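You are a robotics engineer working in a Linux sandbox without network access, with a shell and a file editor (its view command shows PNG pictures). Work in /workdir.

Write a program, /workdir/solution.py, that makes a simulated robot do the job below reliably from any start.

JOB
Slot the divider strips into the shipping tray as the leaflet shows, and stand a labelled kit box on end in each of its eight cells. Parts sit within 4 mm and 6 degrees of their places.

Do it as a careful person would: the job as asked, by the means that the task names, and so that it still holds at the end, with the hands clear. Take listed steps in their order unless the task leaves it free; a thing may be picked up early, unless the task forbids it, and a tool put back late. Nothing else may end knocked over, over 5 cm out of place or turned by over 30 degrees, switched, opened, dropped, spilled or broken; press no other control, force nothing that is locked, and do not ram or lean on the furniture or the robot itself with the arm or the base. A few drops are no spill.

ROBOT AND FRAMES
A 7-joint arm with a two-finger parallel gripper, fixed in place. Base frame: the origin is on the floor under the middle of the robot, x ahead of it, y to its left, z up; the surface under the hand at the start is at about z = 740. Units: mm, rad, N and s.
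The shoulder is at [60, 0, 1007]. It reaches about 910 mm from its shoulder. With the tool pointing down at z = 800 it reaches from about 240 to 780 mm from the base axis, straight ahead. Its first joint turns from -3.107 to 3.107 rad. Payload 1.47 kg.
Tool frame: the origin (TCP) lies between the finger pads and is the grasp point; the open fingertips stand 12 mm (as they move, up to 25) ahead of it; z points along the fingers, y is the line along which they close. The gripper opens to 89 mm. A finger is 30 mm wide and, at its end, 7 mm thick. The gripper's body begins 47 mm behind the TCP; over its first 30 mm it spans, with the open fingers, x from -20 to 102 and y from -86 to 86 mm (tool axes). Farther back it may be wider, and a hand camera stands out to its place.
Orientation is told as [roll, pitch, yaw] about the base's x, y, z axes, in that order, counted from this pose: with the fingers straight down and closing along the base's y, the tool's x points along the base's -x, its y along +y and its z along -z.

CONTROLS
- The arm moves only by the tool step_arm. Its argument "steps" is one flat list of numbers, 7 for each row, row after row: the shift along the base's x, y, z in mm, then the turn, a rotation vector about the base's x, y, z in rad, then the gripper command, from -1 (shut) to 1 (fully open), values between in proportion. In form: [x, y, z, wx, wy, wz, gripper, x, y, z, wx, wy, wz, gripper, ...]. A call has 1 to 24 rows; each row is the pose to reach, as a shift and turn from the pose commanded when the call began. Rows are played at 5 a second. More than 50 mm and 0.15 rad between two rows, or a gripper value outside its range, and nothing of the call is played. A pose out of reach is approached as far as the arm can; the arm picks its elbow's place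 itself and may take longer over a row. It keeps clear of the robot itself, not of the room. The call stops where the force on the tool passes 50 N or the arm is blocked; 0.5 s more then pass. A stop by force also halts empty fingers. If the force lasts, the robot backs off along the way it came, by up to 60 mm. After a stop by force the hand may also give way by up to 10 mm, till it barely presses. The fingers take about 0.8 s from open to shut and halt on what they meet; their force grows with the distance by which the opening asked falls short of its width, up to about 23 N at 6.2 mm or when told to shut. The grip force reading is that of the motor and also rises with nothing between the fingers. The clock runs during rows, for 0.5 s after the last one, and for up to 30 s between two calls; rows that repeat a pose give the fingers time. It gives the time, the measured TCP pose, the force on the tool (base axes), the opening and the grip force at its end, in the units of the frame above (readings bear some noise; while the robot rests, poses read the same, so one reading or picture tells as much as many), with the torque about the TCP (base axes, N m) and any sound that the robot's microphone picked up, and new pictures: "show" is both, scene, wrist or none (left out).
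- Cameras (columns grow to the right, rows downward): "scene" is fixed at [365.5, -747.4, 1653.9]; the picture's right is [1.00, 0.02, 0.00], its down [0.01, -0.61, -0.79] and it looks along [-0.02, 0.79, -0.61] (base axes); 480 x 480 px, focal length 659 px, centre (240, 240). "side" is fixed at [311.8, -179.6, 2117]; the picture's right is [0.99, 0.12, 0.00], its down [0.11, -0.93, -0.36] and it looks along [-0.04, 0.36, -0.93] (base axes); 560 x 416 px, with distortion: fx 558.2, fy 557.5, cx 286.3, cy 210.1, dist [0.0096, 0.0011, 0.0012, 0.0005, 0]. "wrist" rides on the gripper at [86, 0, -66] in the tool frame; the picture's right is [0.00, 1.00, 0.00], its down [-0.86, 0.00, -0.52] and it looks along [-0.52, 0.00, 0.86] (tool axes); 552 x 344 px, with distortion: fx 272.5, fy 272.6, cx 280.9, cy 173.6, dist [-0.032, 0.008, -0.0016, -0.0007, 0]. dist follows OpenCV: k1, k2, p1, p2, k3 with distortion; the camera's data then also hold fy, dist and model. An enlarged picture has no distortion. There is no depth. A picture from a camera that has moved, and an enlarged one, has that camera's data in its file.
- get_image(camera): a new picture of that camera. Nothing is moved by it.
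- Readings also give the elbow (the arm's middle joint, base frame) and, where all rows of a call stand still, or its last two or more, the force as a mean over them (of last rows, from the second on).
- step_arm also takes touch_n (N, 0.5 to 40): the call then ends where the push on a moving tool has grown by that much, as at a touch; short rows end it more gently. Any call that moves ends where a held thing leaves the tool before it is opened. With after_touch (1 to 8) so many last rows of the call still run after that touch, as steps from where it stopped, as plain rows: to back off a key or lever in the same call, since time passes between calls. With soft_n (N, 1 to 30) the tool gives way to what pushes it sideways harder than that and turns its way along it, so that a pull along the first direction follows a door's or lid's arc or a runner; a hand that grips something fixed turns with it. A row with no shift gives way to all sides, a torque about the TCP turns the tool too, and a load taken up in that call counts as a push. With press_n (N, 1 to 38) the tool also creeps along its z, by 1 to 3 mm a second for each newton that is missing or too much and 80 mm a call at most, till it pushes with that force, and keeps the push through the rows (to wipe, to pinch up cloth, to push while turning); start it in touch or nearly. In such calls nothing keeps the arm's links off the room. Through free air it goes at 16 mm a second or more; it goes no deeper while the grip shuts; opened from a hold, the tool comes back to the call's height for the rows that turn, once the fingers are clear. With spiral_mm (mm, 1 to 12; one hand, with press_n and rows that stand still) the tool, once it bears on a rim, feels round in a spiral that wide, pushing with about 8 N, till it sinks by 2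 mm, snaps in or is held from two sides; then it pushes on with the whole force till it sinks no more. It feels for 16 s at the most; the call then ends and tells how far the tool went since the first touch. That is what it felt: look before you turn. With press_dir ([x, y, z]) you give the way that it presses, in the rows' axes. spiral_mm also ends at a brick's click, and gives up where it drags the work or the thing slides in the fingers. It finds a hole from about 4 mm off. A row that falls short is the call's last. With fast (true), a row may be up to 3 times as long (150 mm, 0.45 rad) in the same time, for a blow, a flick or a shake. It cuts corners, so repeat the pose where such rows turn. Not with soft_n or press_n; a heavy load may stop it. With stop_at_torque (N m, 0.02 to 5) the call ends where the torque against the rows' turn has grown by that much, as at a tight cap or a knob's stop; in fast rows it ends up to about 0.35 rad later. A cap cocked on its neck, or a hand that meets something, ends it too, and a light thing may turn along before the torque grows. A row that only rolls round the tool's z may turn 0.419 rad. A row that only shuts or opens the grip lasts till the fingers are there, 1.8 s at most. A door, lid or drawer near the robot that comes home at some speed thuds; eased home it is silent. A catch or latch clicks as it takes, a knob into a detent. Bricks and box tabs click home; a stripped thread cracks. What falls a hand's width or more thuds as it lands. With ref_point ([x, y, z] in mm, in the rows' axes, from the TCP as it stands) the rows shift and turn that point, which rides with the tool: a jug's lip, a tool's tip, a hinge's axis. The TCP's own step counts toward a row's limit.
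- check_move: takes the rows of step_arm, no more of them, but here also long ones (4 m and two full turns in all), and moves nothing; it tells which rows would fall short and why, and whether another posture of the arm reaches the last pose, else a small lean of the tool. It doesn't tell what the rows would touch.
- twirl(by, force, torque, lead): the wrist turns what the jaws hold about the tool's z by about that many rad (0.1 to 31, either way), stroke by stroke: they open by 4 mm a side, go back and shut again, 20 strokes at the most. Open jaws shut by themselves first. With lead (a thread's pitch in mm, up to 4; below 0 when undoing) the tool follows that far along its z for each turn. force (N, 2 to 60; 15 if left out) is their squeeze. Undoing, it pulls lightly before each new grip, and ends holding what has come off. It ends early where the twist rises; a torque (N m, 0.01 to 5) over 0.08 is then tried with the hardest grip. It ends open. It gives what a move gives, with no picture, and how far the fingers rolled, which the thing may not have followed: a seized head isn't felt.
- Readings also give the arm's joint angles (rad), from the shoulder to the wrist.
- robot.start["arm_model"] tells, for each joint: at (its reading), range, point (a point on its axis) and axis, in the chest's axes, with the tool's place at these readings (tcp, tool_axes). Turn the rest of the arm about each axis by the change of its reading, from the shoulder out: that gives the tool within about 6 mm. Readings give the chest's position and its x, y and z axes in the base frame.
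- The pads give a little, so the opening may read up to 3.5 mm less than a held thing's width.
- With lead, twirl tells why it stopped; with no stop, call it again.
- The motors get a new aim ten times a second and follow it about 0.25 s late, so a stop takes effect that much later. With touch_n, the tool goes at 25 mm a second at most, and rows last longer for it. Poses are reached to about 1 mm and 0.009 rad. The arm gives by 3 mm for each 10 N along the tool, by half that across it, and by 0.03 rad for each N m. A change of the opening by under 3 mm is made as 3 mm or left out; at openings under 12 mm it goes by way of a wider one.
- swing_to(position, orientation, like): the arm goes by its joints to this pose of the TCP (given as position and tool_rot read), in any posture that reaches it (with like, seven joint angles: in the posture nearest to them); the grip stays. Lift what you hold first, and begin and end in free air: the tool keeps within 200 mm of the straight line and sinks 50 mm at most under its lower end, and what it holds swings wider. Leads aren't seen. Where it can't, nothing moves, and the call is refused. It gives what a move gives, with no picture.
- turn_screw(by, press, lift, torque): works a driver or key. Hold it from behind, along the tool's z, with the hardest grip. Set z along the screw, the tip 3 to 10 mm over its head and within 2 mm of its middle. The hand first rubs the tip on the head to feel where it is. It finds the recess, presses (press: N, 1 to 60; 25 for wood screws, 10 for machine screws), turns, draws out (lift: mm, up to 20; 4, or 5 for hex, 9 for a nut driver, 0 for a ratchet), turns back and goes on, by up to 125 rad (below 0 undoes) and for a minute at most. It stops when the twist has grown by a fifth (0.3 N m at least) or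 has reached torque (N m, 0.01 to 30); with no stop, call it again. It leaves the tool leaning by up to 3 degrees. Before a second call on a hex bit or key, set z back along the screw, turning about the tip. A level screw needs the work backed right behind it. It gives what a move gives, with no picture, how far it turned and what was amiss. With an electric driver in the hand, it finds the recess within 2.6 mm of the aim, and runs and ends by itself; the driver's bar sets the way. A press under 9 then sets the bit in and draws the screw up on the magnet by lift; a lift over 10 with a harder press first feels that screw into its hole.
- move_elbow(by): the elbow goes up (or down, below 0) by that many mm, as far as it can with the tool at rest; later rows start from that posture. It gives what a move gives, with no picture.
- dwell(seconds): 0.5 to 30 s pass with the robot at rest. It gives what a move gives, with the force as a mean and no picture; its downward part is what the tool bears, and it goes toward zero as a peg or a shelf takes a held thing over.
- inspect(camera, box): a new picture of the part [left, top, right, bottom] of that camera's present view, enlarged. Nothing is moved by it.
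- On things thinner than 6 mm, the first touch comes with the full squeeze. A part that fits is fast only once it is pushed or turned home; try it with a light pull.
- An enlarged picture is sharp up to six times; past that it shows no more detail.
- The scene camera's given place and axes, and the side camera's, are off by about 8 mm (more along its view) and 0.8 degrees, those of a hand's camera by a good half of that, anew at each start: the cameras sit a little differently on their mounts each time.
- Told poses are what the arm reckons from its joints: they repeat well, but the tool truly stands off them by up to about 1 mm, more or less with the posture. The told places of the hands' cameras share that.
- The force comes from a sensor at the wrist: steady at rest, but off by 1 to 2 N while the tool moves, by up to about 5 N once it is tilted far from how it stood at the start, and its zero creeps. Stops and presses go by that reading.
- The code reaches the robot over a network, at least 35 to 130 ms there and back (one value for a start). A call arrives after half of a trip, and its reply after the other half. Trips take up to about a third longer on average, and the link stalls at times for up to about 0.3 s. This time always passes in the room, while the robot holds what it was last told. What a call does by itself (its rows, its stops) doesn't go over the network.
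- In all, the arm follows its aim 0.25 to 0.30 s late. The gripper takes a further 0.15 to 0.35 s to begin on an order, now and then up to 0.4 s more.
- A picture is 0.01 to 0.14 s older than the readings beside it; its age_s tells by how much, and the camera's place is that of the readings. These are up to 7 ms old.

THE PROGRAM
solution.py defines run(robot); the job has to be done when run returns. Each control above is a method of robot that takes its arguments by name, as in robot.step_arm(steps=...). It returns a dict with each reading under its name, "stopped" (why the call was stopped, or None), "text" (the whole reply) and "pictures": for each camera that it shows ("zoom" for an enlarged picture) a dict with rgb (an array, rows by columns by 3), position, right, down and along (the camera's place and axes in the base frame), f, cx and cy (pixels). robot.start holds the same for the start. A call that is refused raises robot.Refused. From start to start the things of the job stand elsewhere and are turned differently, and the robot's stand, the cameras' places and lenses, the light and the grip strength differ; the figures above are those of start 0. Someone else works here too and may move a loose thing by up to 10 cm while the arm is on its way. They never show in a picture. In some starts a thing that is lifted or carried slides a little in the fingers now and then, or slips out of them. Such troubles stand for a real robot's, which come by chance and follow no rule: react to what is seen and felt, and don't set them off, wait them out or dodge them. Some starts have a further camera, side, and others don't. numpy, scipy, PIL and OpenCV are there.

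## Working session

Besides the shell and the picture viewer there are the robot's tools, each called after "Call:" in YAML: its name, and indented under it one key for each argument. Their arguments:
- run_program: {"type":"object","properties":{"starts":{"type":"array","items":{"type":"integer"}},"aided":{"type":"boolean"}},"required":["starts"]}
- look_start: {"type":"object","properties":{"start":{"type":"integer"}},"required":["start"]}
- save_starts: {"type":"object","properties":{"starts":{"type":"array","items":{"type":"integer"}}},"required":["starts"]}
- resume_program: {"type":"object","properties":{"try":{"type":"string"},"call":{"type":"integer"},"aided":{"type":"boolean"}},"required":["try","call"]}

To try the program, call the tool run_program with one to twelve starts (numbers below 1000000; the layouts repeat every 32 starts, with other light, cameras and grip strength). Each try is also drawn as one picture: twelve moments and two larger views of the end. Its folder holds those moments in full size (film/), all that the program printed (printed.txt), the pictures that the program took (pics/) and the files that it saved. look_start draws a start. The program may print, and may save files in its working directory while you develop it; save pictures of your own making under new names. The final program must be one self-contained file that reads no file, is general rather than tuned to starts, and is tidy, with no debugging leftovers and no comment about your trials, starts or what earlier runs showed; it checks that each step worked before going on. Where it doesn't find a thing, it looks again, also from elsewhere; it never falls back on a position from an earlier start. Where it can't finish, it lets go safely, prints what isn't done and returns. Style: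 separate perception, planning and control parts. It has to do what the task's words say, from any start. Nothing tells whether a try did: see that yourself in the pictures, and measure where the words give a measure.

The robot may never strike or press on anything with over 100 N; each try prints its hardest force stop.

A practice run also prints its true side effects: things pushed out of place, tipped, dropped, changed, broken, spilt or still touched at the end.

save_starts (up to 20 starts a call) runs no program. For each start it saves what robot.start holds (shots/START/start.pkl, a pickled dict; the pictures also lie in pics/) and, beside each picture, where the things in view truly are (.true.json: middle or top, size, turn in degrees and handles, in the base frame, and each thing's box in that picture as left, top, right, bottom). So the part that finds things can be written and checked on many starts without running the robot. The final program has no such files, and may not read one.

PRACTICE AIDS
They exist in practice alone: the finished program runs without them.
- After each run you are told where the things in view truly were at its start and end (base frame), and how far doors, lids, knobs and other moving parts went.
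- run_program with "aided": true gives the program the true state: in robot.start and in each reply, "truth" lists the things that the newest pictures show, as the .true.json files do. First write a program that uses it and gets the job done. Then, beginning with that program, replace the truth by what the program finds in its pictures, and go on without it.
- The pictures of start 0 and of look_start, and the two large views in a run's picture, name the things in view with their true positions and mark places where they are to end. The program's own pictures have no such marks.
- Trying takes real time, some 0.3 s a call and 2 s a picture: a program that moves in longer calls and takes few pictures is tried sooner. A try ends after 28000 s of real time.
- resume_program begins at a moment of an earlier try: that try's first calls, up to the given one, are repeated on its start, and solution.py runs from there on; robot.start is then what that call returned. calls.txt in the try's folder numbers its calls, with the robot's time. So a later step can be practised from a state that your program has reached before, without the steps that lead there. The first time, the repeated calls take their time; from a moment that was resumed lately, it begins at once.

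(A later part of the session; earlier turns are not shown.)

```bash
            if fit.holds(0.6) and fit.count > 150:
                self.tray.frame = fit.frame
                return True
        return False

    def find_fixture(self, model, views):
        blocks = self.blocks(but=self.fixtures.get(model))
        fits = find_resting(views, model, pose(TABLE * Z), 10, blocks, self._off([self.tray]))
        trace("fixture", None, *fits[:2])
        if fits and fits[0].holds(0.4, 5.0):
            self.fixtures[model] = Thing(model, fits[0].frame)

    @staticmethod
    def _off(things):
        """A test for points that are neither in nor under the things."""
        return lambda points: ~np.any([thing.block.hides(points, thing.middle + 1e5 * Z)
                                       | thing.block.hides(points, thing.middle - 1e5 * Z) for thing in things], axis=0)

    def find_standing_boxes(self, views):
        fits = find_resting(views, BOX, pose(TABLE * Z), 8 + 4 * self.lacking(BOX), self.blocks(),
                            self._off([self.tray, *self.others()]))
        trace("boxes", None, *fits[:12])
        self.loose += apart_from_each_other(fits, self.lacking(BOX), 0.45)

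    def find_standing_strips(self, views):
        wanted = self._off([self.tray, *self.others(but=self.fixtures.get(HOLDER))])
        fits = [fit for model in (WHITE, BEIGE) if self.lacking(model)
                for fit in find_resting(views, model, pose((TABLE + FLOOR) * Z), 30, self.blocks(), wanted)]
        strips = apart_from_each_other(fits, self.lacking(WHITE) + self.lacking(BEIGE), 0.5)
        hues = [blueness(views, strip, [other.block for other in strips]) for strip in strips]
        trace(f"hues {np.round(hues, 2)}", None)
        for strip, hue in zip(strips, hues):
            strip.model = WHITE if self.lacking(WHITE) and hue == max(hues) > np.median(hues) + 0.05 else BEIGE
            if self.lacking(strip.model) and self.confirm(strip, views, freedom((18, 2, 0), (0, 0, 1))):
                self.loose.append(strip)

    def find_loose(self, views):
        """Finds all that stands outside the tray anew."""
        self.loose = []
        self.fixtures.pop(HOLDER, None)
        self.find_fixture(LEAFLET, views)
        if self.lacking(BOX):
            self.find_standing_boxes(views)
        self.find_standing_strips(views)
        self.find_fixture(HOLDER, views)
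        corners = np.vstack([thing.block.corners() for thing in (self.tray, *self.others())])
        self.footings += list(corners[corners[:, 2] < TABLE + 3, :2])

    def fit_at(self, place, views):
        """Fits a part where it should sit in the tray, or somewhat above."""
        blocks = self.blocks() if place not in self.seated else [
            block for block in self.blocks() if not np.allclose(block.frame, self.tray.frame @ place.block.frame)]
        top = pose(Z * place.model.size[2])
        rough = search_pose(views, place.model, self.target(place), freedom((8, 8, 10), (0, 0, 2), top), 1.5, blocks)
        fit = refine_pose(views, place.model, rough, freedom((8, 8, 10), (2, 4, 3), top), blocks)
        trace("at place", Thing(place.model, self.target(place)), fit)
        return fit

    def is_seated(self, place, fit):
        offset, angle = apart(fit.frame @ place.model.hull.frame, self.tray.frame @ place.block.frame)
        return fit.holds() and offset < 3.7 and angle < 4.5 * DEG


E
cat > src/30_plan.py <<'E'
# ======================================================================================
# Planning
# ======================================================================================

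TWIST_LIMIT = 155 * DEG


def within_reach(tool, pivot=None):
    """The tool pose, leaned outward about the pivot as far as is needed to reach it."""
    pivot = apply(tool, 40 * Z) if pivot is None else pivot
    axis = unit(np.cross(pivot - SHOULDER, Z))
    for angle in np.arange(0, 50, 0.5) * DEG:
        leaned = turned_about(tool, pivot, axis * angle)
        if spare_reach(leaned) > 0:
            break
    return leaned


def raised(tool, by):
    return within_reach(shifted(tool, by * Z))


def sweep(start, goal, inward=0.0):
    """Tool poses from start to goal round the arm's first axis, wound the way the last joint allows."""
    ends = []
    for tool in (start, goal):
        lean, heading = lean_and_heading(tool)
        angle = bearing(tool[:3, 3])
        wound = angle + twist(tool)
        ends.append([angle, radius(tool[:3, 3]), tool[2, 3], wound + wrap(heading - wound), *lean])
    count = int(max(apart(start, goal)[0] / 12, abs(ends[1][3] - ends[0][3]) / 0.08)) + 2
    values = np.linspace(*ends, count)
    values[:, 1] -= inward * np.sin(np.linspace(0, np.pi, count))
    return [within_reach(pose(polar(*value[:3]), turn(value[4:]) @ pointing_down(value[3])))
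            for value in values[1:-1]] + [goal]


def clearance(points, frames, blocks, most=60.0):
    """The least distance between the blocks and points that are carried through these poses."""
    cloud = np.concatenate([apply(frame, points) for frame in frames])
    for block in blocks:
        corners = block.corners()
        near = cloud[cloud[:, 2] < corners[:, 2].max() + most]
        near = near[((near > corners.min(axis=0) - most) & (near < corners.max(axis=0) + most)).all(axis=1)]
        most = block.distance(near).min(initial=most)
        if most < 0:
            break
    return most


def plan_route(start, goal, points, blocks, margin):
    """Legs from start to goal: up, across at the lowest height that keeps the margin, and down."""
    best, widest = None, 4.0
    for rise, inward in itertools.product((0, 15, 30, 45, 60, 80, 100, 125, 150, 175, 220, 280), (0, 50, 110)):
        height = goal[2, 3] + rise
        first, last = raised(start, max(height - start[2, 3], 0)), raised(goal, rise)
        across = sweep(first, last, inward)
        room = clearance(points, [first, *across], blocks, margin)
        if room > widest + 1 or room >= margin:
            best, widest = [sweep(start, first), across, sweep(last, goal)], room
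        if room >= margin:
            break
    return best


def view_pose(camera_on_tool, point, distance, twisted, pitch):
    """The tool pose that has the point a little above the picture's middle, clear of the fingers."""
    axes = pointing_down(bearing(point) + twisted) @ turn(Y * pitch)
    camera = pose(axes=axes) @ camera_on_tool
    return within_reach(pose(point - apply(camera, (0, -0.09 * distance, distance)), axes), point)


class Grip:
    """A way to take a part by its faces: the tool's pose in the part's frame, and the opening to come with."""

    def __init__(self, tool, opening, cost):
        self.tool, self.opening, self.cost = tool, opening, cost


def grips_of(model):
    """Grips at the top edge, square ones first.

    A strip is taken off its middle: there the fingers miss the strip that crosses it, and the camera
    sees its near end.
    """
    offset, depth = {BOX: (0.0, -6.0), WHITE: (27.0, 5.0), BEIGE: (34.0, 5.0)}[model]
    grips = []
    for side, pitch, skew in itertools.product((1, -1), range(-28, 29, 4), range(-24, 25, 2)):
        square = pose((side * offset, 0, model.size[2] - depth), pointing_down(0 if side > 0 else np.pi))
        tool = turned_about(square, apply(square, 15 * Z), (skew * X + pitch * Y) * DEG)
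        for gap, cost in ((16, 0), (9, 6)):
            opening = int(model.size[1] + gap + abs(skew) // 4 * 2)
            grips.append(Grip(tool, opening, cost + abs(pitch) + 2 * abs(skew) + 10 * (skew != 0)))
    return grips


def is_square(hold):
    """Whether the part lies flat between the pads and hangs about straight down."""
    return abs(hold[2, 1]) < 2 * DEG and hold[2, 2] < -np.cos(18 * DEG)


def placing_pose(model, target, hold, tray):
    """The tool pose that brings a held part to the target, and what speaks against it.

    The camera sees the tray best from outside its rim.
    """
    options = []
    for frame in like_poses(model, target):
        tool = frame @ inverse(hold)
        inward = tool[:3, 0] @ (tray[:3, 3] - target[:3, 3]) > 20
        options.append((frame, 5 * inward + abs(twist(tool)) + 100 * (abs(twist(tool)) > TWIST_LIMIT)))
    return min(options, key=lambda option: option[1])


def choose_grip(scene, part, place):
    """The best grip that the arm reaches and that has room, or None."""
    grips = []
    for grip in grips_of(part.model):
        tool = part.frame @ grip.tool
        if min(spare_reach(tool), spare_reach(shifted(tool, 25 * Z))) > 1 and abs(twist(tool)) < TWIST_LIMIT:
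            grip.cost += placing_pose(part.model, scene.target(place), inverse(grip.tool), scene.tray.frame)[1]
            grip.cost += 0.5 * abs(twist(tool))
            grips.append(grip)
    blocks = scene.blocks(but=part)
    for grip in sorted(grips, key=lambda grip: grip.cost)[:150]:
        approach = [shifted(part.frame @ grip.tool, rise * Z) for rise in (0, 30)]
        if clearance(hand_points(grip.opening), approach, blocks, 2.0) >= 2.0:
            return grip
    return None


def choose_part(scene, place):
    """The loose part that is easiest to take for this place, with its grip."""
    options = [(part, choose_grip(scene, part, place)) for part in scene.loose if part.model is place.model]
    options = [(part, grip) for part, grip in options if grip]
    return min(options, key=lambda option: option[1].cost + radius(option[0].middle) / 20, default=(None, None))


def free_spot(scene, box):
    """An upright pose for a box on a clear part of the table, well within reach and near where it is."""
    table = cv2.convexHull(np.float32(scene.footings))
    blocks = scene.blocks(but=box) + [scene.tray.block]
    start = box.frame[:3, 3]
    spots = [start + (x, y, 0) for x, y in itertools.product(range(-400, 401, 20), repeat=2)]
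    spots = [spot for spot in spots
             if 380 < radius(spot) < 670 and cv2.pointPolygonTest(table, tuple(spot[:2]), True) > 45]
    for margin, spot in itertools.product((45.0, 22.0), sorted(spots, key=lambda spot: np.linalg.norm(spot - start))):
        frame = level_pose(*spot[:2], TABLE, yaw_of(box.frame) + bearing(spot) - bearing(start))
        if clearance(BOX.skin, [frame], blocks, margin) >= margin:
            return frame
    return None


def entry_height(scene, place):
    """How far above its place a part is when it enters, and when it is clear of all that is in the tray."""
    tops = [TRAY_SIZE[2]] + [other.block.corners()[:, 2].max() for other in scene.seated]
    return max(top for top in tops if top < BOX.size[2]) - place.frame[2, 3], max(tops) - place.frame[2, 3]


def release_offset(scene, place):
    """Where to let go, from the place (tray's axes): beside a seated box only the fingertips have room."""
    sides = [np.sign(other.frame[1, 3] - place.frame[1, 3]) for other in scene.seated
             if other.model is place.model is BOX and apart(other.frame, place.frame)[0] < 1.1 * PITCH]
    return np.array([0, -0.5 * sum(sides), 11.0]) if sides else -2.0 * Z


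E
cat > src/40_control.py <<'E'
# ======================================================================================
# Control
# ======================================================================================

class Trouble(Exception):
    """A step didn't go as planned."""


class Arm:
    """Moves the tool through poses, works the gripper and takes the hand camera's pictures."""

    ROW_TIME, ROW_TURN, ROWS = 0.2, 0.14, 20

    def __init__(self, robot):
        self.robot = robot
        self.reading = robot.start
        self.asked_opening = robot.start["opening"]
        self.mount = np.eye(4)
        picture = robot.start["pictures"]["wrist"]
        self.picture_size = picture["rgb"].shape[1::-1]
        self.camera_on_tool = inverse(self.tool) @ View(picture, self.mount).told

    @property
    def tool(self):
        spin = Rotation.from_euler("xyz", self.reading["tool_rot"]).as_matrix()
        return pose(self.reading["position"], spin @ pointing_down(np.pi))

    @property
    def opening(self):
        return self.reading["opening"]

    def _call(self, control, **arguments):
        """Makes a call; tells whether it ended early at a touch that was asked for."""
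        try:
            self.reading = control(**arguments)
        except self.robot.Refused as refusal:
            raise Trouble(f"a move was refused: {refusal}") from refusal
        stopped = self.reading["stopped"]
        if stopped and not ("touch_n" in arguments and "as was asked" in stopped):
            raise Trouble(f"the arm {stopped}")
        return bool(stopped)

    def _play(self, rows, **options):
        start, steps = self.tool, []
        for row in rows:
            steps += [*(row[:3, 3] - start[:3, 3]), *rotvec_of(row[:3, :3] @ start[:3, :3].T),
                      np.clip(2 * self.asked_opening / FULL_OPENING - 1, -1, 1)]
        touched = self._call(self.robot.step_arm, steps=[float(value) for value in steps], **options)
        if not touched and np.any(np.array(apart(self.tool, rows[-1])) > (6.0, 0.05)):
            raise Trouble("the arm fell short of its goal")
        return touched

    def follow(self, path, speed=200.0, touch=None):
        """Goes through tool poses, easing in and out; with `touch` (N) it tells whether it ended at a touch."""
        path = [self.tool, *path]
        lengths = [max(np.divide(apart(a, b), (speed * self.ROW_TIME, self.ROW_TURN))) for a, b in zip(path, path[1:])]
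        marks = np.concatenate([[0], np.cumsum(np.maximum(lengths, 1e-6))])
        places = interp1d(marks, np.array(path)[:, :3, 3], axis=0)
        turns = Slerp(marks, Rotation.from_matrix(np.array(path)[:, :3, :3]))
        cuts = np.linspace(0, marks[-1], int(marks[-1] // self.ROWS) + 2)
        for begin, end in zip(cuts, cuts[1:]):
            count = int(np.ceil(end - begin))
            paces = np.ones(count) if touch else np.r_[0.3, 0.7, np.ones(count - 1), 0.6, 0.2, 0]
            stops = np.minimum(begin + (end - begin) * np.cumsum(paces) / paces.sum(), end)
            rows = [pose(place, axes) for place, axes in zip(places(stops), turns(stops).as_matrix())]
            if self._play(rows, **({"touch_n": touch} if touch else {})):
                return True
        return False

    def move(self, goal, **how):
        return self.follow([goal], **how)

    def settle(self, goal):
        """Goes to a pose and takes out what the arm misses it by."""
        for _ in range(3):
            distance, angle = apart(self.tool, goal)
            if distance < 0.35 and angle < 0.003:
                break
            self.move(goal, speed=80.0)

    def grip(self, opening):
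        self.asked_opening = opening
        self._play([self.tool])

    def swing(self, goal):
        """Goes by the joints to a pose in free air, and has the elbow in the arm's plane there."""
        joints = self.reading["joint angles"]
        spin = Rotation.from_matrix(goal[:3, :3] @ pointing_down(np.pi).T)
        like = [bearing(goal[:3, 3]), joints[1], 0, joints[3], 0, joints[5], -twist(goal)]
        self._call(self.robot.swing_to, position=goal[:3, 3].tolist(), orientation=spin.as_euler("xyz").tolist(),
                   like=[float(angle) for angle in like])

    def look(self):
        reply = self.robot.inspect(camera="wrist", box=[0, 0, *self.picture_size])
        fingers = [block.grown(0.5).at(self.tool) for block in finger_blocks(self.opening + 2)]
        return View(reply["pictures"]["zoom"], self.mount, fingers)


E
cat > src/50_job.py <<'E'
# ======================================================================================
# The job
# ======================================================================================

class Packer:
    """Fills the tray's places one by one, and takes stock anew whenever a step goes amiss."""

    TRIES = 6

    def __init__(self, robot):
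        self.arm = Arm(robot)
        overview = View(robot.start["pictures"]["scene"], np.eye(4))
        self.work_bearing = bearing(overview.on_level(overview.centre, TABLE))
        self.scene = None
        self.held, self.hold = None, None   # the part in the fingers, and its pose in the tool frame

    # ---- getting about and looking ----

    def travel(self, goal, margin=20.0):
        """Goes to a tool pose on a route that is clear of all that is known."""
        points = hand_points(int(max(self.arm.opening, self.arm.asked_opening)))
        if self.held:
            points = np.vstack([points, apply(self.hold, self.held.model.skin)])
        blocks = self.scene.blocks(but=self.held) if self.scene else []
        legs = plan_route(self.arm.tool, goal, points, blocks, margin)
        if not legs:
            raise Trouble("there is no clear route")
        for leg in legs:
            if np.any(np.array(apart(self.arm.tool, leg[-1])) > (1.5, 0.01)):
                self.arm.follow(leg, speed=140.0 if self.held else 230.0)

    def look_at(self, point, twisted=90, pitch=0.3, distance=300.0):
        """A view of a point from high enough to be clear of the leaflet."""
        self.travel(view_pose(self.arm.camera_on_tool, point, distance, twisted * DEG, pitch))
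        return self.arm.look()

    def look_along(self, reach, half_angle, twisted=90):
        """Views along an arc over the table."""
        angles = self.work_bearing + np.arange(-half_angle, half_angle + 1, 18) * DEG
        if bearing(self.arm.tool[:3, 3]) > self.work_bearing:
            angles = angles[::-1]
        return [self.look_at(polar(angle, reach, TABLE + 110), twisted) for angle in angles]

    def straighten_arm(self):
        self.arm.asked_opening = FULL_OPENING
        self.arm.follow(sweep(self.arm.tool, raised(self.arm.tool, max(TABLE + 370 - self.arm.tool[2, 3], 0))))
        self.arm.swing(pose(polar(self.work_bearing, 450, TABLE + 370), pointing_down(self.work_bearing + 90 * DEG)))

    def calibrate(self, views):
        """Finds the tray, and from more views of it how the camera sits on the hand."""
        fits = [fit for view in views for fit in find_resting([view], TRAY, pose(TABLE * Z), 3)]
        fits = [fit_pose([fit.matches[0][0]], TRAY, fit.frame, freedom((8, 8, 18), (0, 0, 1)), grain=2.0)
                for fit in fits if fit.matches]
        best = max(fits, key=lambda fit: fit.merit, default=None)
        trace("first tray", None, best)
        if not best or not best.holds(0.4, 9.0):
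            raise Trouble("the tray wasn't found")
        tray = best.frame
        for twisted, pitch in ((140, 0.0), (90, 0.5), (0, 0.0), (-90, -0.2)):
            views.append(self.look_at(np.r_[tray[:2, 3], TABLE + 80], twisted, pitch))
        for _ in range(2):
            result = calibrate_mount(views, tray)
            if not result:
                raise Trouble("the tray wasn't seen well enough")
            self.arm.mount, tray = result
        trace(f"mount {self.arm.mount[:3, 3]} {rotvec_of(self.arm.mount) / DEG} tray {tray[:3, 3]}", None)
        self.scene = Scene(facing_the_robot(tray))

    def take_stock(self):
        """Looks the table over; where things are missing, looks again from other places."""
        self.straighten_arm()
        views = []
        for reach, half_angle, twisted in ((550, 63, 90), (700, 54, -90), (420, 81, 60)):
            views += self.look_along(reach, half_angle, twisted)
            if not self.scene:
                with contextlib.suppress(Trouble):
                    self.calibrate(views)
            elif not self.scene.find_tray(views):
                continue
            if not self.scene:
                continue
            self.work_bearing = bearing(self.scene.tray.middle)
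            for place in PLACES:
                if place not in self.scene.seated and self.scene.is_seated(place, self.scene.fit_at(place, views)):
                    self.scene.seated.append(place)
            self.scene.find_loose(views)
            trace("stock " + str([(t.model.name[:5], *np.round(t.middle[:2]).tolist()) for t in self.scene.others()]), None)
            if LEAFLET in self.scene.fixtures and not any(map(self.scene.lacking, (WHITE, BEIGE, BOX))):
                return
        if not self.scene:
            raise Trouble("the tray wasn't found")

    # ---- taking a part ----

    def pick(self, part, grip):
        arm, scene = self.arm, self.scene
        arm.asked_opening = 70
        self.travel(raised(part.frame @ grip.tool, 70 if part.model is BOX else 115), margin=12.0)
        view = arm.look()
        if not scene.confirm(part, [view], on_the_level(part.frame, 9, 4)) or scene.gone(view, but=part):
            raise Trouble(f"the {part.model.name} or a part near it isn't where it was")
        arm.asked_opening = grip.opening
        arm.follow(sweep(arm.tool, raised(part.frame @ grip.tool, 40)), speed=120.0)
        if arm.move(part.frame @ grip.tool, touch=4.0):
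            raise Trouble(f"the fingers met something on their way to the {part.model.name}")
        if not scene.confirm(part, [arm.look()], freedom((6, 3, 1), (0.5, 0.5, 2)), support=0.35):
            raise Trouble(f"the {part.model.name} isn't between the fingers")
        arm.grip(0)
        if not -3.0 < arm.opening - part.model.size[1] < 6.0:
            raise Trouble(f"the fingers didn't close on the {part.model.name}")
        self.held, self.hold = part, inverse(arm.tool) @ part.frame
        arm.move(raised(arm.tool, 12 if part.model is BOX else 24), speed=50.0)
        self.measure_hold(arm.look(), roll=4 + abs(grip.tool[1, 2]) / DEG)

    def measure_hold(self, view, roll=1.0):
        """Finds how the part now sits in the fingers; it may have slid or turned between the pads."""
        part = self.held
        if self.arm.opening < part.model.size[1] - 3.0:
            raise Trouble(f"the {part.model.name} slipped out of the fingers")
        part.frame = self.arm.tool @ self.hold
        pads = pose(apply(inverse(self.hold), 12 * Z))
        near = fit_pose([view], part.model, part.frame, freedom((3, 1.4, 3), (roll, 1.5, 0.7), pads))
        rough = search_pose([view], part.model, part.frame, freedom((12, 0, 14), (roll, 14, 0), pads), 2.5)
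        far = fit_pose([view], part.model, rough, freedom((3, 1.4, 6), (1, 1.5, 0.7), pads))
        trace("hold", part, near, far)
        fit = far if far.count > near.count + 1 else near
        if not fit.holds(0.35, 3.0):
            raise Trouble(f"the {part.model.name} wasn't made out in the fingers")
        part.frame, self.hold = fit.frame, inverse(self.arm.tool) @ fit.frame

    def let_go(self):
        self.arm.grip(max(self.arm.opening + 5.5, 16))
        self.held = None
        self.arm.move(raised(self.arm.tool, 35), speed=50.0)

    def set_down(self):
        """Stands the held box on a clear spot from which it can be taken squarely."""
        box = self.held
        spot = free_spot(self.scene, box)
        if spot is None:
            raise Trouble("there is no room to set the box down")
        self.travel(shifted(spot, 14 * Z) @ inverse(self.hold), margin=10.0)
        self.measure_hold(self.arm.look(), roll=4.0)
        self.arm.move(shifted(spot, 6 * Z) @ inverse(self.hold), speed=60.0)
        self.arm.move(shifted(spot, -2 * Z) @ inverse(self.hold), speed=10.0, touch=3.0)
        self.arm.grip(self.arm.opening + 10)
        self.let_go()
        box.frame = spot

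    # ---- putting it in its place ----

    def tool_for(self, place, offset):
        """The tool pose that has the held part at an offset (tray's axes) from its place."""
        tray = self.scene.tray.frame
        frame, _ = placing_pose(place.model, tray @ place.frame, self.hold, tray)
        return shifted(frame, tray[:3, :3] @ offset) @ inverse(self.hold)

    def sight_tray(self, view):
        return self.scene.confirm(self.scene.tray, [view], on_the_level(self.scene.tray.frame, 6, 2), support=0.55)

    def follow_tray(self):
        """Looks for the tray round where it was, with the part still in the fingers."""
        views = []
        for twisted in (90, 0, -90)[::1 if twist(self.arm.tool) > 0 else -1]:
            heading = bearing(self.scene.tray.middle) + twisted * DEG
            tool = pose(np.r_[self.scene.tray.middle[:2], TABLE + 400], pointing_down(heading)) @ pose(70 * X)
            self.travel(within_reach(tool))
            views.append(self.arm.look())
            views[-1].screens.append(self.held.model.hull.at(self.arm.tool @ self.hold))
        self.held.frame = self.arm.tool @ self.hold
        if not self.scene.find_tray(views):
            raise Trouble("the tray isn't where it was")

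    def line_up(self, place, height):
        """Measures the hold and the tray and brings the part over its place; tells whether the tray was there."""
        for _ in range(3):
            view = self.arm.look()
            self.measure_hold(view)
            if not self.sight_tray(view):
                return False
            goal = within_reach(self.tool_for(place, np.r_[release_offset(self.scene, place)[:2], height]))
            distance, angle = apart(self.arm.tool, goal)
            self.arm.settle(goal)
            if distance < 4 and angle < 1.5 * DEG:
                break
        return True

    def insert(self, place):
        entry, clear = entry_height(self.scene, place)
        offset = release_offset(self.scene, place)
        for nudge in ((0, 0), (0, 0), (0, 0), (1.2, 0), (-1.2, 0), (0, 1.2), (0, -1.2)):
            self.travel(within_reach(self.tool_for(place, (clear + 22) * Z)))
            if not self.line_up(place, clear + 22):
                self.follow_tray()
                continue
            if self.arm.move(self.tool_for(place, np.r_[offset[:2], entry + 5]), touch=5.0):
                continue
            if not self.line_up(place, entry + 5):
                continue
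            aside = offset + place.frame[:3, :2] @ nudge
            self.arm.settle(self.tool_for(place, np.r_[aside[:2], entry + 5]))
            self.arm.move(self.tool_for(place, aside), touch=6.0)
            left = (self.arm.tool @ self.hold)[2, 3] - self.scene.target(place)[2, 3]
            trace(f"left {left:.1f}", None)
            if left < (24 if place.model is BOX else 5):
                self.scene.loose.remove(self.held)
                self.let_go()
                return
        raise Trouble(f"the {place.model.name} didn't go into its place")

    def check(self, place):
        self.arm.asked_opening = 70
        self.arm.move(raised(self.arm.tool, 45 if place.model is BOX else 80))
        view = self.arm.look()
        self.scene.seated.append(place)
        if not (self.sight_tray(view) and self.scene.is_seated(place, self.scene.fit_at(place, [view]))):
            self.scene.seated.remove(place)
            raise Trouble(f"the {place.model.name} doesn't sit in its place")

    def fill(self, place):
        for _ in range(3):
            part, grip = choose_part(self.scene, place)
            if not part:
                raise Trouble(f"no {place.model.name} is there to be taken")
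            trace(f"--- place {PLACES.index(place)} from {part.middle} grip cost {grip.cost:.0f} open {grip.opening}", None)
            self.pick(part, grip)
            if is_square(self.hold) or part.model is not BOX:
                self.insert(place)
                self.check(place)
                return
            self.set_down()
        raise Trouble(f"no square grip on the {place.model.name} was found")

    def free_hand(self):
        """After trouble: lets go of what the fingers hold, where that is safe."""
        if self.held and self.arm.opening > self.held.model.size[1] - 3.0:
            if self.held.model is BOX:
                self.set_down()
            else:
                self.arm.move(shifted(self.arm.tool, (TABLE + 40 - self.arm.tool[2, 3]) * Z), touch=4.0)
                self.let_go()
        elif self.arm.asked_opening == 0:
            self.let_go()
        self.held = None

    def pack(self):
        stale = True
        for place in PLACES:
            for _ in range(self.TRIES):
                try:
                    if stale:
                        self.free_hand()
                        self.take_stock()
                    stale = False
                    if place not in self.scene.seated:
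                        self.fill(place)
                    break
                except Trouble as trouble:
                    print(f"Looking again: {trouble}.")
                    stale = True
            else:
                print("NOT DONE from place", PLACES.index(place))
                return
        print("DONE")


def run(robot):
    Packer(robot).pack()
E
sed -i 's/^import copy/import contextlib\nimport copy/; s/^from scipy.optimize/from scipy.interpolate import interp1d\nfrom scipy.optimize/; s/import Rotation$/import Rotation, Slerp/' src/00_geometry.py
cat > dev/trace.py <<'E'


def trace(tag, thing, *fits):
    out = []
    for f in fits:
        if f is None: continue
        d = f.frame if thing is None else inverse(thing.frame) @ f.frame
        out.append('%s s%.2f n%d d%.1f [%s]' % (f.model.name[:5], f.support, f.count, f.doubt, ' '.join('%.1f' % v for v in np.r_[d[:3, 3], rotvec_of(d) / DEG])))
    print(tag, ' | '.join(out))
E
sed -i "s#^from PIL import Image#exec(open('/workdir/dev/trace.py').read())\nfrom PIL import Image#" dev/util.py
sed -i 's/^    TRIES = 6/    TRIES = 3/' src/50_job.py
./build.sh dev/trace.py dev/harness.py; cd dev; cat > t7.py <<'E'
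from util import *
import time
cv2.setNumThreads(1)
_t=trace
def trace(tag,*a):
    if tag.startswith(('hues','fix')): _t(tag,*a)
for s in map(int,sys.argv[1:]):
    V,TT,T=data006(s); V=V[:11]
    sc=Scene(facing_the_robot(T)); t0=time.time(); sc.find_loose(V); t1=time.time()
    print(s,'%.0fs'%(t1-t0),[(t.model.name[:3],round(min(np.linalg.norm(t.middle[:2]-u['centre'][:2]) for u in TT if t.model.name.split()[0 if t.model is not HOLDER else 1] in u['name']).item(),1)) for t in sc.others()])
    print('  seated?',[round(sc.fit_at(p,V).support,2) for p in PLACES],'%.0fs'%(time.time()-t1)); t1=time.time()
    print('  grips',[(round(radius(p.middle)),g and round(g.cost),g and g.opening) for p in sc.loose for g in [choose_grip(sc,p,PLACES[{WHITE:0,BEIGE:1,BOX:4}[p.model]])]],'%.0fs'%(time.time()-t1))
E
(python3 t7.py 0 3 4 5 6 > /tmp/b.txt 2>&1 & python3 t7.py 7 8 9 11 13 16; wait; cat /tmp/b.txt) | cut -c1-250
```

```text
1433 solution.py
fixture leafl s0.88 n258 d0.2 [644.5 334.7 740.0 0.0 0.0 -44.9] | leafl s0.65 n190 d0.5 [661.3 318.0 740.0 0.0 0.0 -44.9]
boxes kit b s0.73 n1239 d0.1 [336.5 460.9 740.0 0.0 0.0 -35.5] | kit b s0.84 n968 d0.1 [422.5 575.3 740.0 0.0 0.0 -30.3] | kit b s0.73 n1037 d0.1 [264.3 432.5 740.0 0.0 0.0 -44.1] | kit b s0.72 n1025 d0.1 [264.2 432.6 740.0 0.0 0.0 -44.2] | kit b s0.
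hues [0.75 0.6  0.68 0.67] 
confirm white s0.82 n1005 d0.2 [0.1 -0.0 0.0 0.0 0.0 0.0]
confirm beige s0.84 n789 d0.2 [0.1 0.0 0.0 0.0 0.0 0.0]
confirm beige s0.88 n704 d0.2 [0.0 0.0 0.0 0.0 0.0 -0.0]
confirm beige s0.84 n667 d0.2 [-0.0 -0.0 0.0 0.0 0.0 0.0]
fixture strip s0.95 n441 d0.2 [663.8 60.9 740.0 0.0 0.0 129.2] | strip s0.95 n441 d0.2 [663.8 60.9 740.0 0.0 0.0 -50.8]
7 20s [('kit', 1.1), ('kit', 1.4), ('kit', 0.6), ('kit', 0.7), ('kit', 0.2), ('kit', 0.3), ('kit', 0.5), ('kit', 0.8), ('whi', 1.5), ('bei', 1.0), ('bei', 1.4), ('bei', 2.4), ('lea', 25.1), ('str', 1.2)]
at place white s0.17 n231 d0.7 [-0.6 3.5 -7.7 0.1 -0.1 0.5]
at place beige s0.16 n199 d0.8 [1.1 -0.3 -10.3 -0.3 -1.0 2.0]
at place beige s0.17 n239 d0.7 [-5.7 0.3 -9.4 0.1 0.4 -2.0]
at place beige s0.17 n207 d0.7 [1.9 -3.2 -7.2 -0.4 -0.5 0.0]
at place kit b s0.11 n211 d0.8 [-5.2 0.2 9.8 0.1 0.1 0.9]
at place kit b s0.11 n211 d0.7 [-3.7 -7.8 9.6 0.2 -0.5 2.7]
at place kit b s0.12 n196 d0.9 [-7.4 2.7 1.0 0.7 0.5 2.1]
at place kit b s0.12 n172 d1.0 [4.0 -5.8 10.5 0.2 -0.4 -0.0]
at place kit b s0.10 n199 d1.1 [0.2 -1.7 -0.4 0.7 -0.1 1.4]
at place kit b s0.07 n130 d1.1 [10.2 1.5 10.7 0.2 -1.4 -1.6]
at place kit b s0.07 n128 d1.3 [-6.3 -5.9 -7.3 0.1 0.0 -0.2]
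at place kit b s0.11 n161 d1.1 [-1.3 -9.8 10.2 -0.8 -0.2 -0.5]
  seated? [0.17, 0.16, 0.17, 0.17, 0.11, 0.11, 0.12, 0.12, 0.1, 0.07, 0.07, 0.11] 3s
  grips [(537, 2, 58), (680, 2, 58), (478, 2, 58), (478, 2, 58), (386, 2, 58), (542, 2, 58), (468, 2, 58), (627, 2, 58), (534, 1, 20), (582, 2, 20), (632, 2, 20), (684, 2, 20)] 4s
fixture leafl s0.67 n134 d0.9 [208.0 780.7 740.0 0.0 0.0 44.9] | leafl s0.67 n130 d0.3 [752.8 310.0 740.0 0.0 0.0 -43.9]
boxes kit b s0.71 n1168 d0.1 [405.7 479.0 740.0 0.0 0.0 -34.4] | kit b s0.69 n1128 d0.1 [406.0 478.8 740.0 0.0 0.0 -34.3] | kit b s0.71 n996 d0.1 [475.7 564.4 740.0 0.0 0.0 -19.1] | kit b s0.70 n892 d0.2 [346.9 412.1 740.0 0.0 0.0 -31.9] | kit b s0.6
hues [0.65 0.61 0.6  0.6 ] 
confirm beige s0.61 n772 d0.3 [-6.6 -0.0 0.0 0.0 0.0 -0.1]
confirm beige s0.67 n763 d0.2 [-0.0 -0.1 0.0 0.0 0.0 -0.1]
confirm beige s0.74 n680 d0.2 [0.0 -0.0 0.0 0.0 0.0 -0.0]
fixture strip s0.68 n426 d0.2 [672.2 108.7 740.0 0.0 0.0 -55.4] | strip s0.68 n426 d0.2 [672.2 108.7 740.0 0.0 0.0 124.6]
8 24s [('kit', 1.1), ('kit', 0.8), ('kit', 1.5), ('kit', 1.5), ('kit', 1.4), ('kit', 1.7), ('kit', 1.2), ('kit', 1.5), ('bei', 59.4), ('bei', 1.0), ('bei', 1.2), ('lea', 796.8), ('str', 1.3)]
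at place white s0.12 n159 d1.0 [-0.4 5.5 -10.0 0.5 -0.6 0.0]
at place beige s0.14 n172 d0.8 [1.1 3.2 -10.6 0.2 0.4 0.2]
at place beige s0.17 n232 d0.7 [-5.3 0.2 -7.5 -0.0 -0.7 -0.8]
at place beige s0.18 n234 d0.7 [-2.0 -1.9 -2.2 -0.2 0.1 -0.5]
at place kit b s0.10 n165 d1.1 [-7.3 3.4 9.1 0.2 -0.7 2.2]
at place kit b s0.05 n105 d1.3 [-6.8 -5.0 -9.8 0.8 0.2 -3.1]
at place kit b s0.09 n169 d1.2 [-7.6 -4.0 4.9 -0.2 -0.3 1.8]
at place kit b s0.15 n239 d1.0 [3.9 -3.9 -2.9 0.4 0.8 0.6]
at place kit b s0.09 n154 d1.5 [-2.9 4.7 -10.4 -0.5 -1.0 -0.4]
at place kit b s0.04 n82 d1.3 [9.7 -3.7 3.3 -0.4 -0.8 1.3]
at place kit b s0.06 n112 d1.0 [6.6 8.0 4.9 -0.0 -0.5 -1.4]
at place kit b s0.14 n227 d1.1 [-0.4 -5.2 -1.3 -0.1 0.1 -0.6]
  seated? [0.12, 0.14, 0.17, 0.18, 0.1, 0.05, 0.09, 0.15, 0.09, 0.04, 0.06, 0.14] 3s
  grips [(591, 2, 58), (591, 2, 58), (701, 7, 58), (502, 2, 58), (502, 2, 58), (506, 2, 58), (423, 2, 58), (586, 2, 58), (544, 2, 20), (594, 2, 20), (648, 2, 20)] 4s
fixture leafl s0.89 n255 d0.2 [669.7 317.3 740.0 0.0 0.0 -47.2] | leafl s0.74 n178 d0.3 [745.7 235.6 740.0 0.0 0.0 -47.1]
boxes kit b s0.70 n1072 d0.1 [377.5 456.5 740.0 0.0 0.0 -49.7] | kit b s0.70 n1072 d0.1 [377.4 456.6 740.0 0.0 0.0 -49.8] | kit b s0.72 n915 d0.1 [475.5 537.6 740.0 0.0 0.0 -55.3] | kit b s0.72 n844 d0.2 [321.6 568.4 740.0 0.0 0.0 -28.1] | kit b s0.7
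hues [0.62 0.73 0.57 0.58] 
confirm beige s0.79 n867 d0.1 [0.0 -0.0 0.0 0.0 0.0 -0.0]
confirm white s0.78 n758 d0.1 [0.0 0.0 0.0 0.0 0.0 0.0]
confirm beige s0.73 n703 d0.2 [-0.0 0.0 0.0 0.0 0.0 0.0]
confirm beige s0.71 n659 d0.2 [0.0 0.0 0.0 0.0 0.0 0.0]
fixture strip s0.92 n389 d0.2 [670.3 56.1 740.0 0.0 0.0 164.8] | strip s0.92 n389 d0.2 [670.3 56.1 740.0 0.0 0.0 -15.2]
9 25s [('kit', 0.7), ('kit', 0.8), ('kit', 0.7), ('kit', 0.7), ('kit', 0.7), ('kit', 1.0), ('kit', 0.9), ('kit', 0.9), ('bei', 0.3), ('whi', 0.9), ('bei', 0.1), ('bei', 1.0), ('lea', 26.7), ('str', 0.9)]
at place white s0.06 n83 d1.0 [-1.2 0.1 -0.7 -0.3 1.0 0.3]
at place beige s0.10 n140 d1.0 [-0.9 0.1 -1.7 0.4 -0.1 2.0]
at place beige s0.06 n86 d1.0 [0.3 4.4 -10.4 -0.4 1.5 0.3]
at place beige s0.09 n120 d1.0 [1.5 -1.8 -7.4 0.1 -0.4 -0.2]
at place kit b s0.06 n103 d1.5 [-5.6 7.1 3.0 -0.7 0.7 -2.3]
at place kit b s0.05 n88 d1.3 [-6.0 1.1 -9.7 -0.2 0.8 -0.4]
at place kit b s0.06 n113 d1.9 [-4.5 -3.7 -7.9 0.2 -1.0 3.1]
at place kit b s0.08 n131 d1.4 [5.0 5.8 3.4 -0.2 1.3 2.6]
at place kit b s0.06 n125 d1.3 [-5.5 3.6 -0.2 0.3 0.5 1.6]
at place kit b s0.03 n68 d1.5 [2.6 7.0 9.5 -0.5 0.3 0.4]
at place kit b s0.04 n71 d1.7 [10.5 -0.8 -1.3 0.4 -1.1 0.0]
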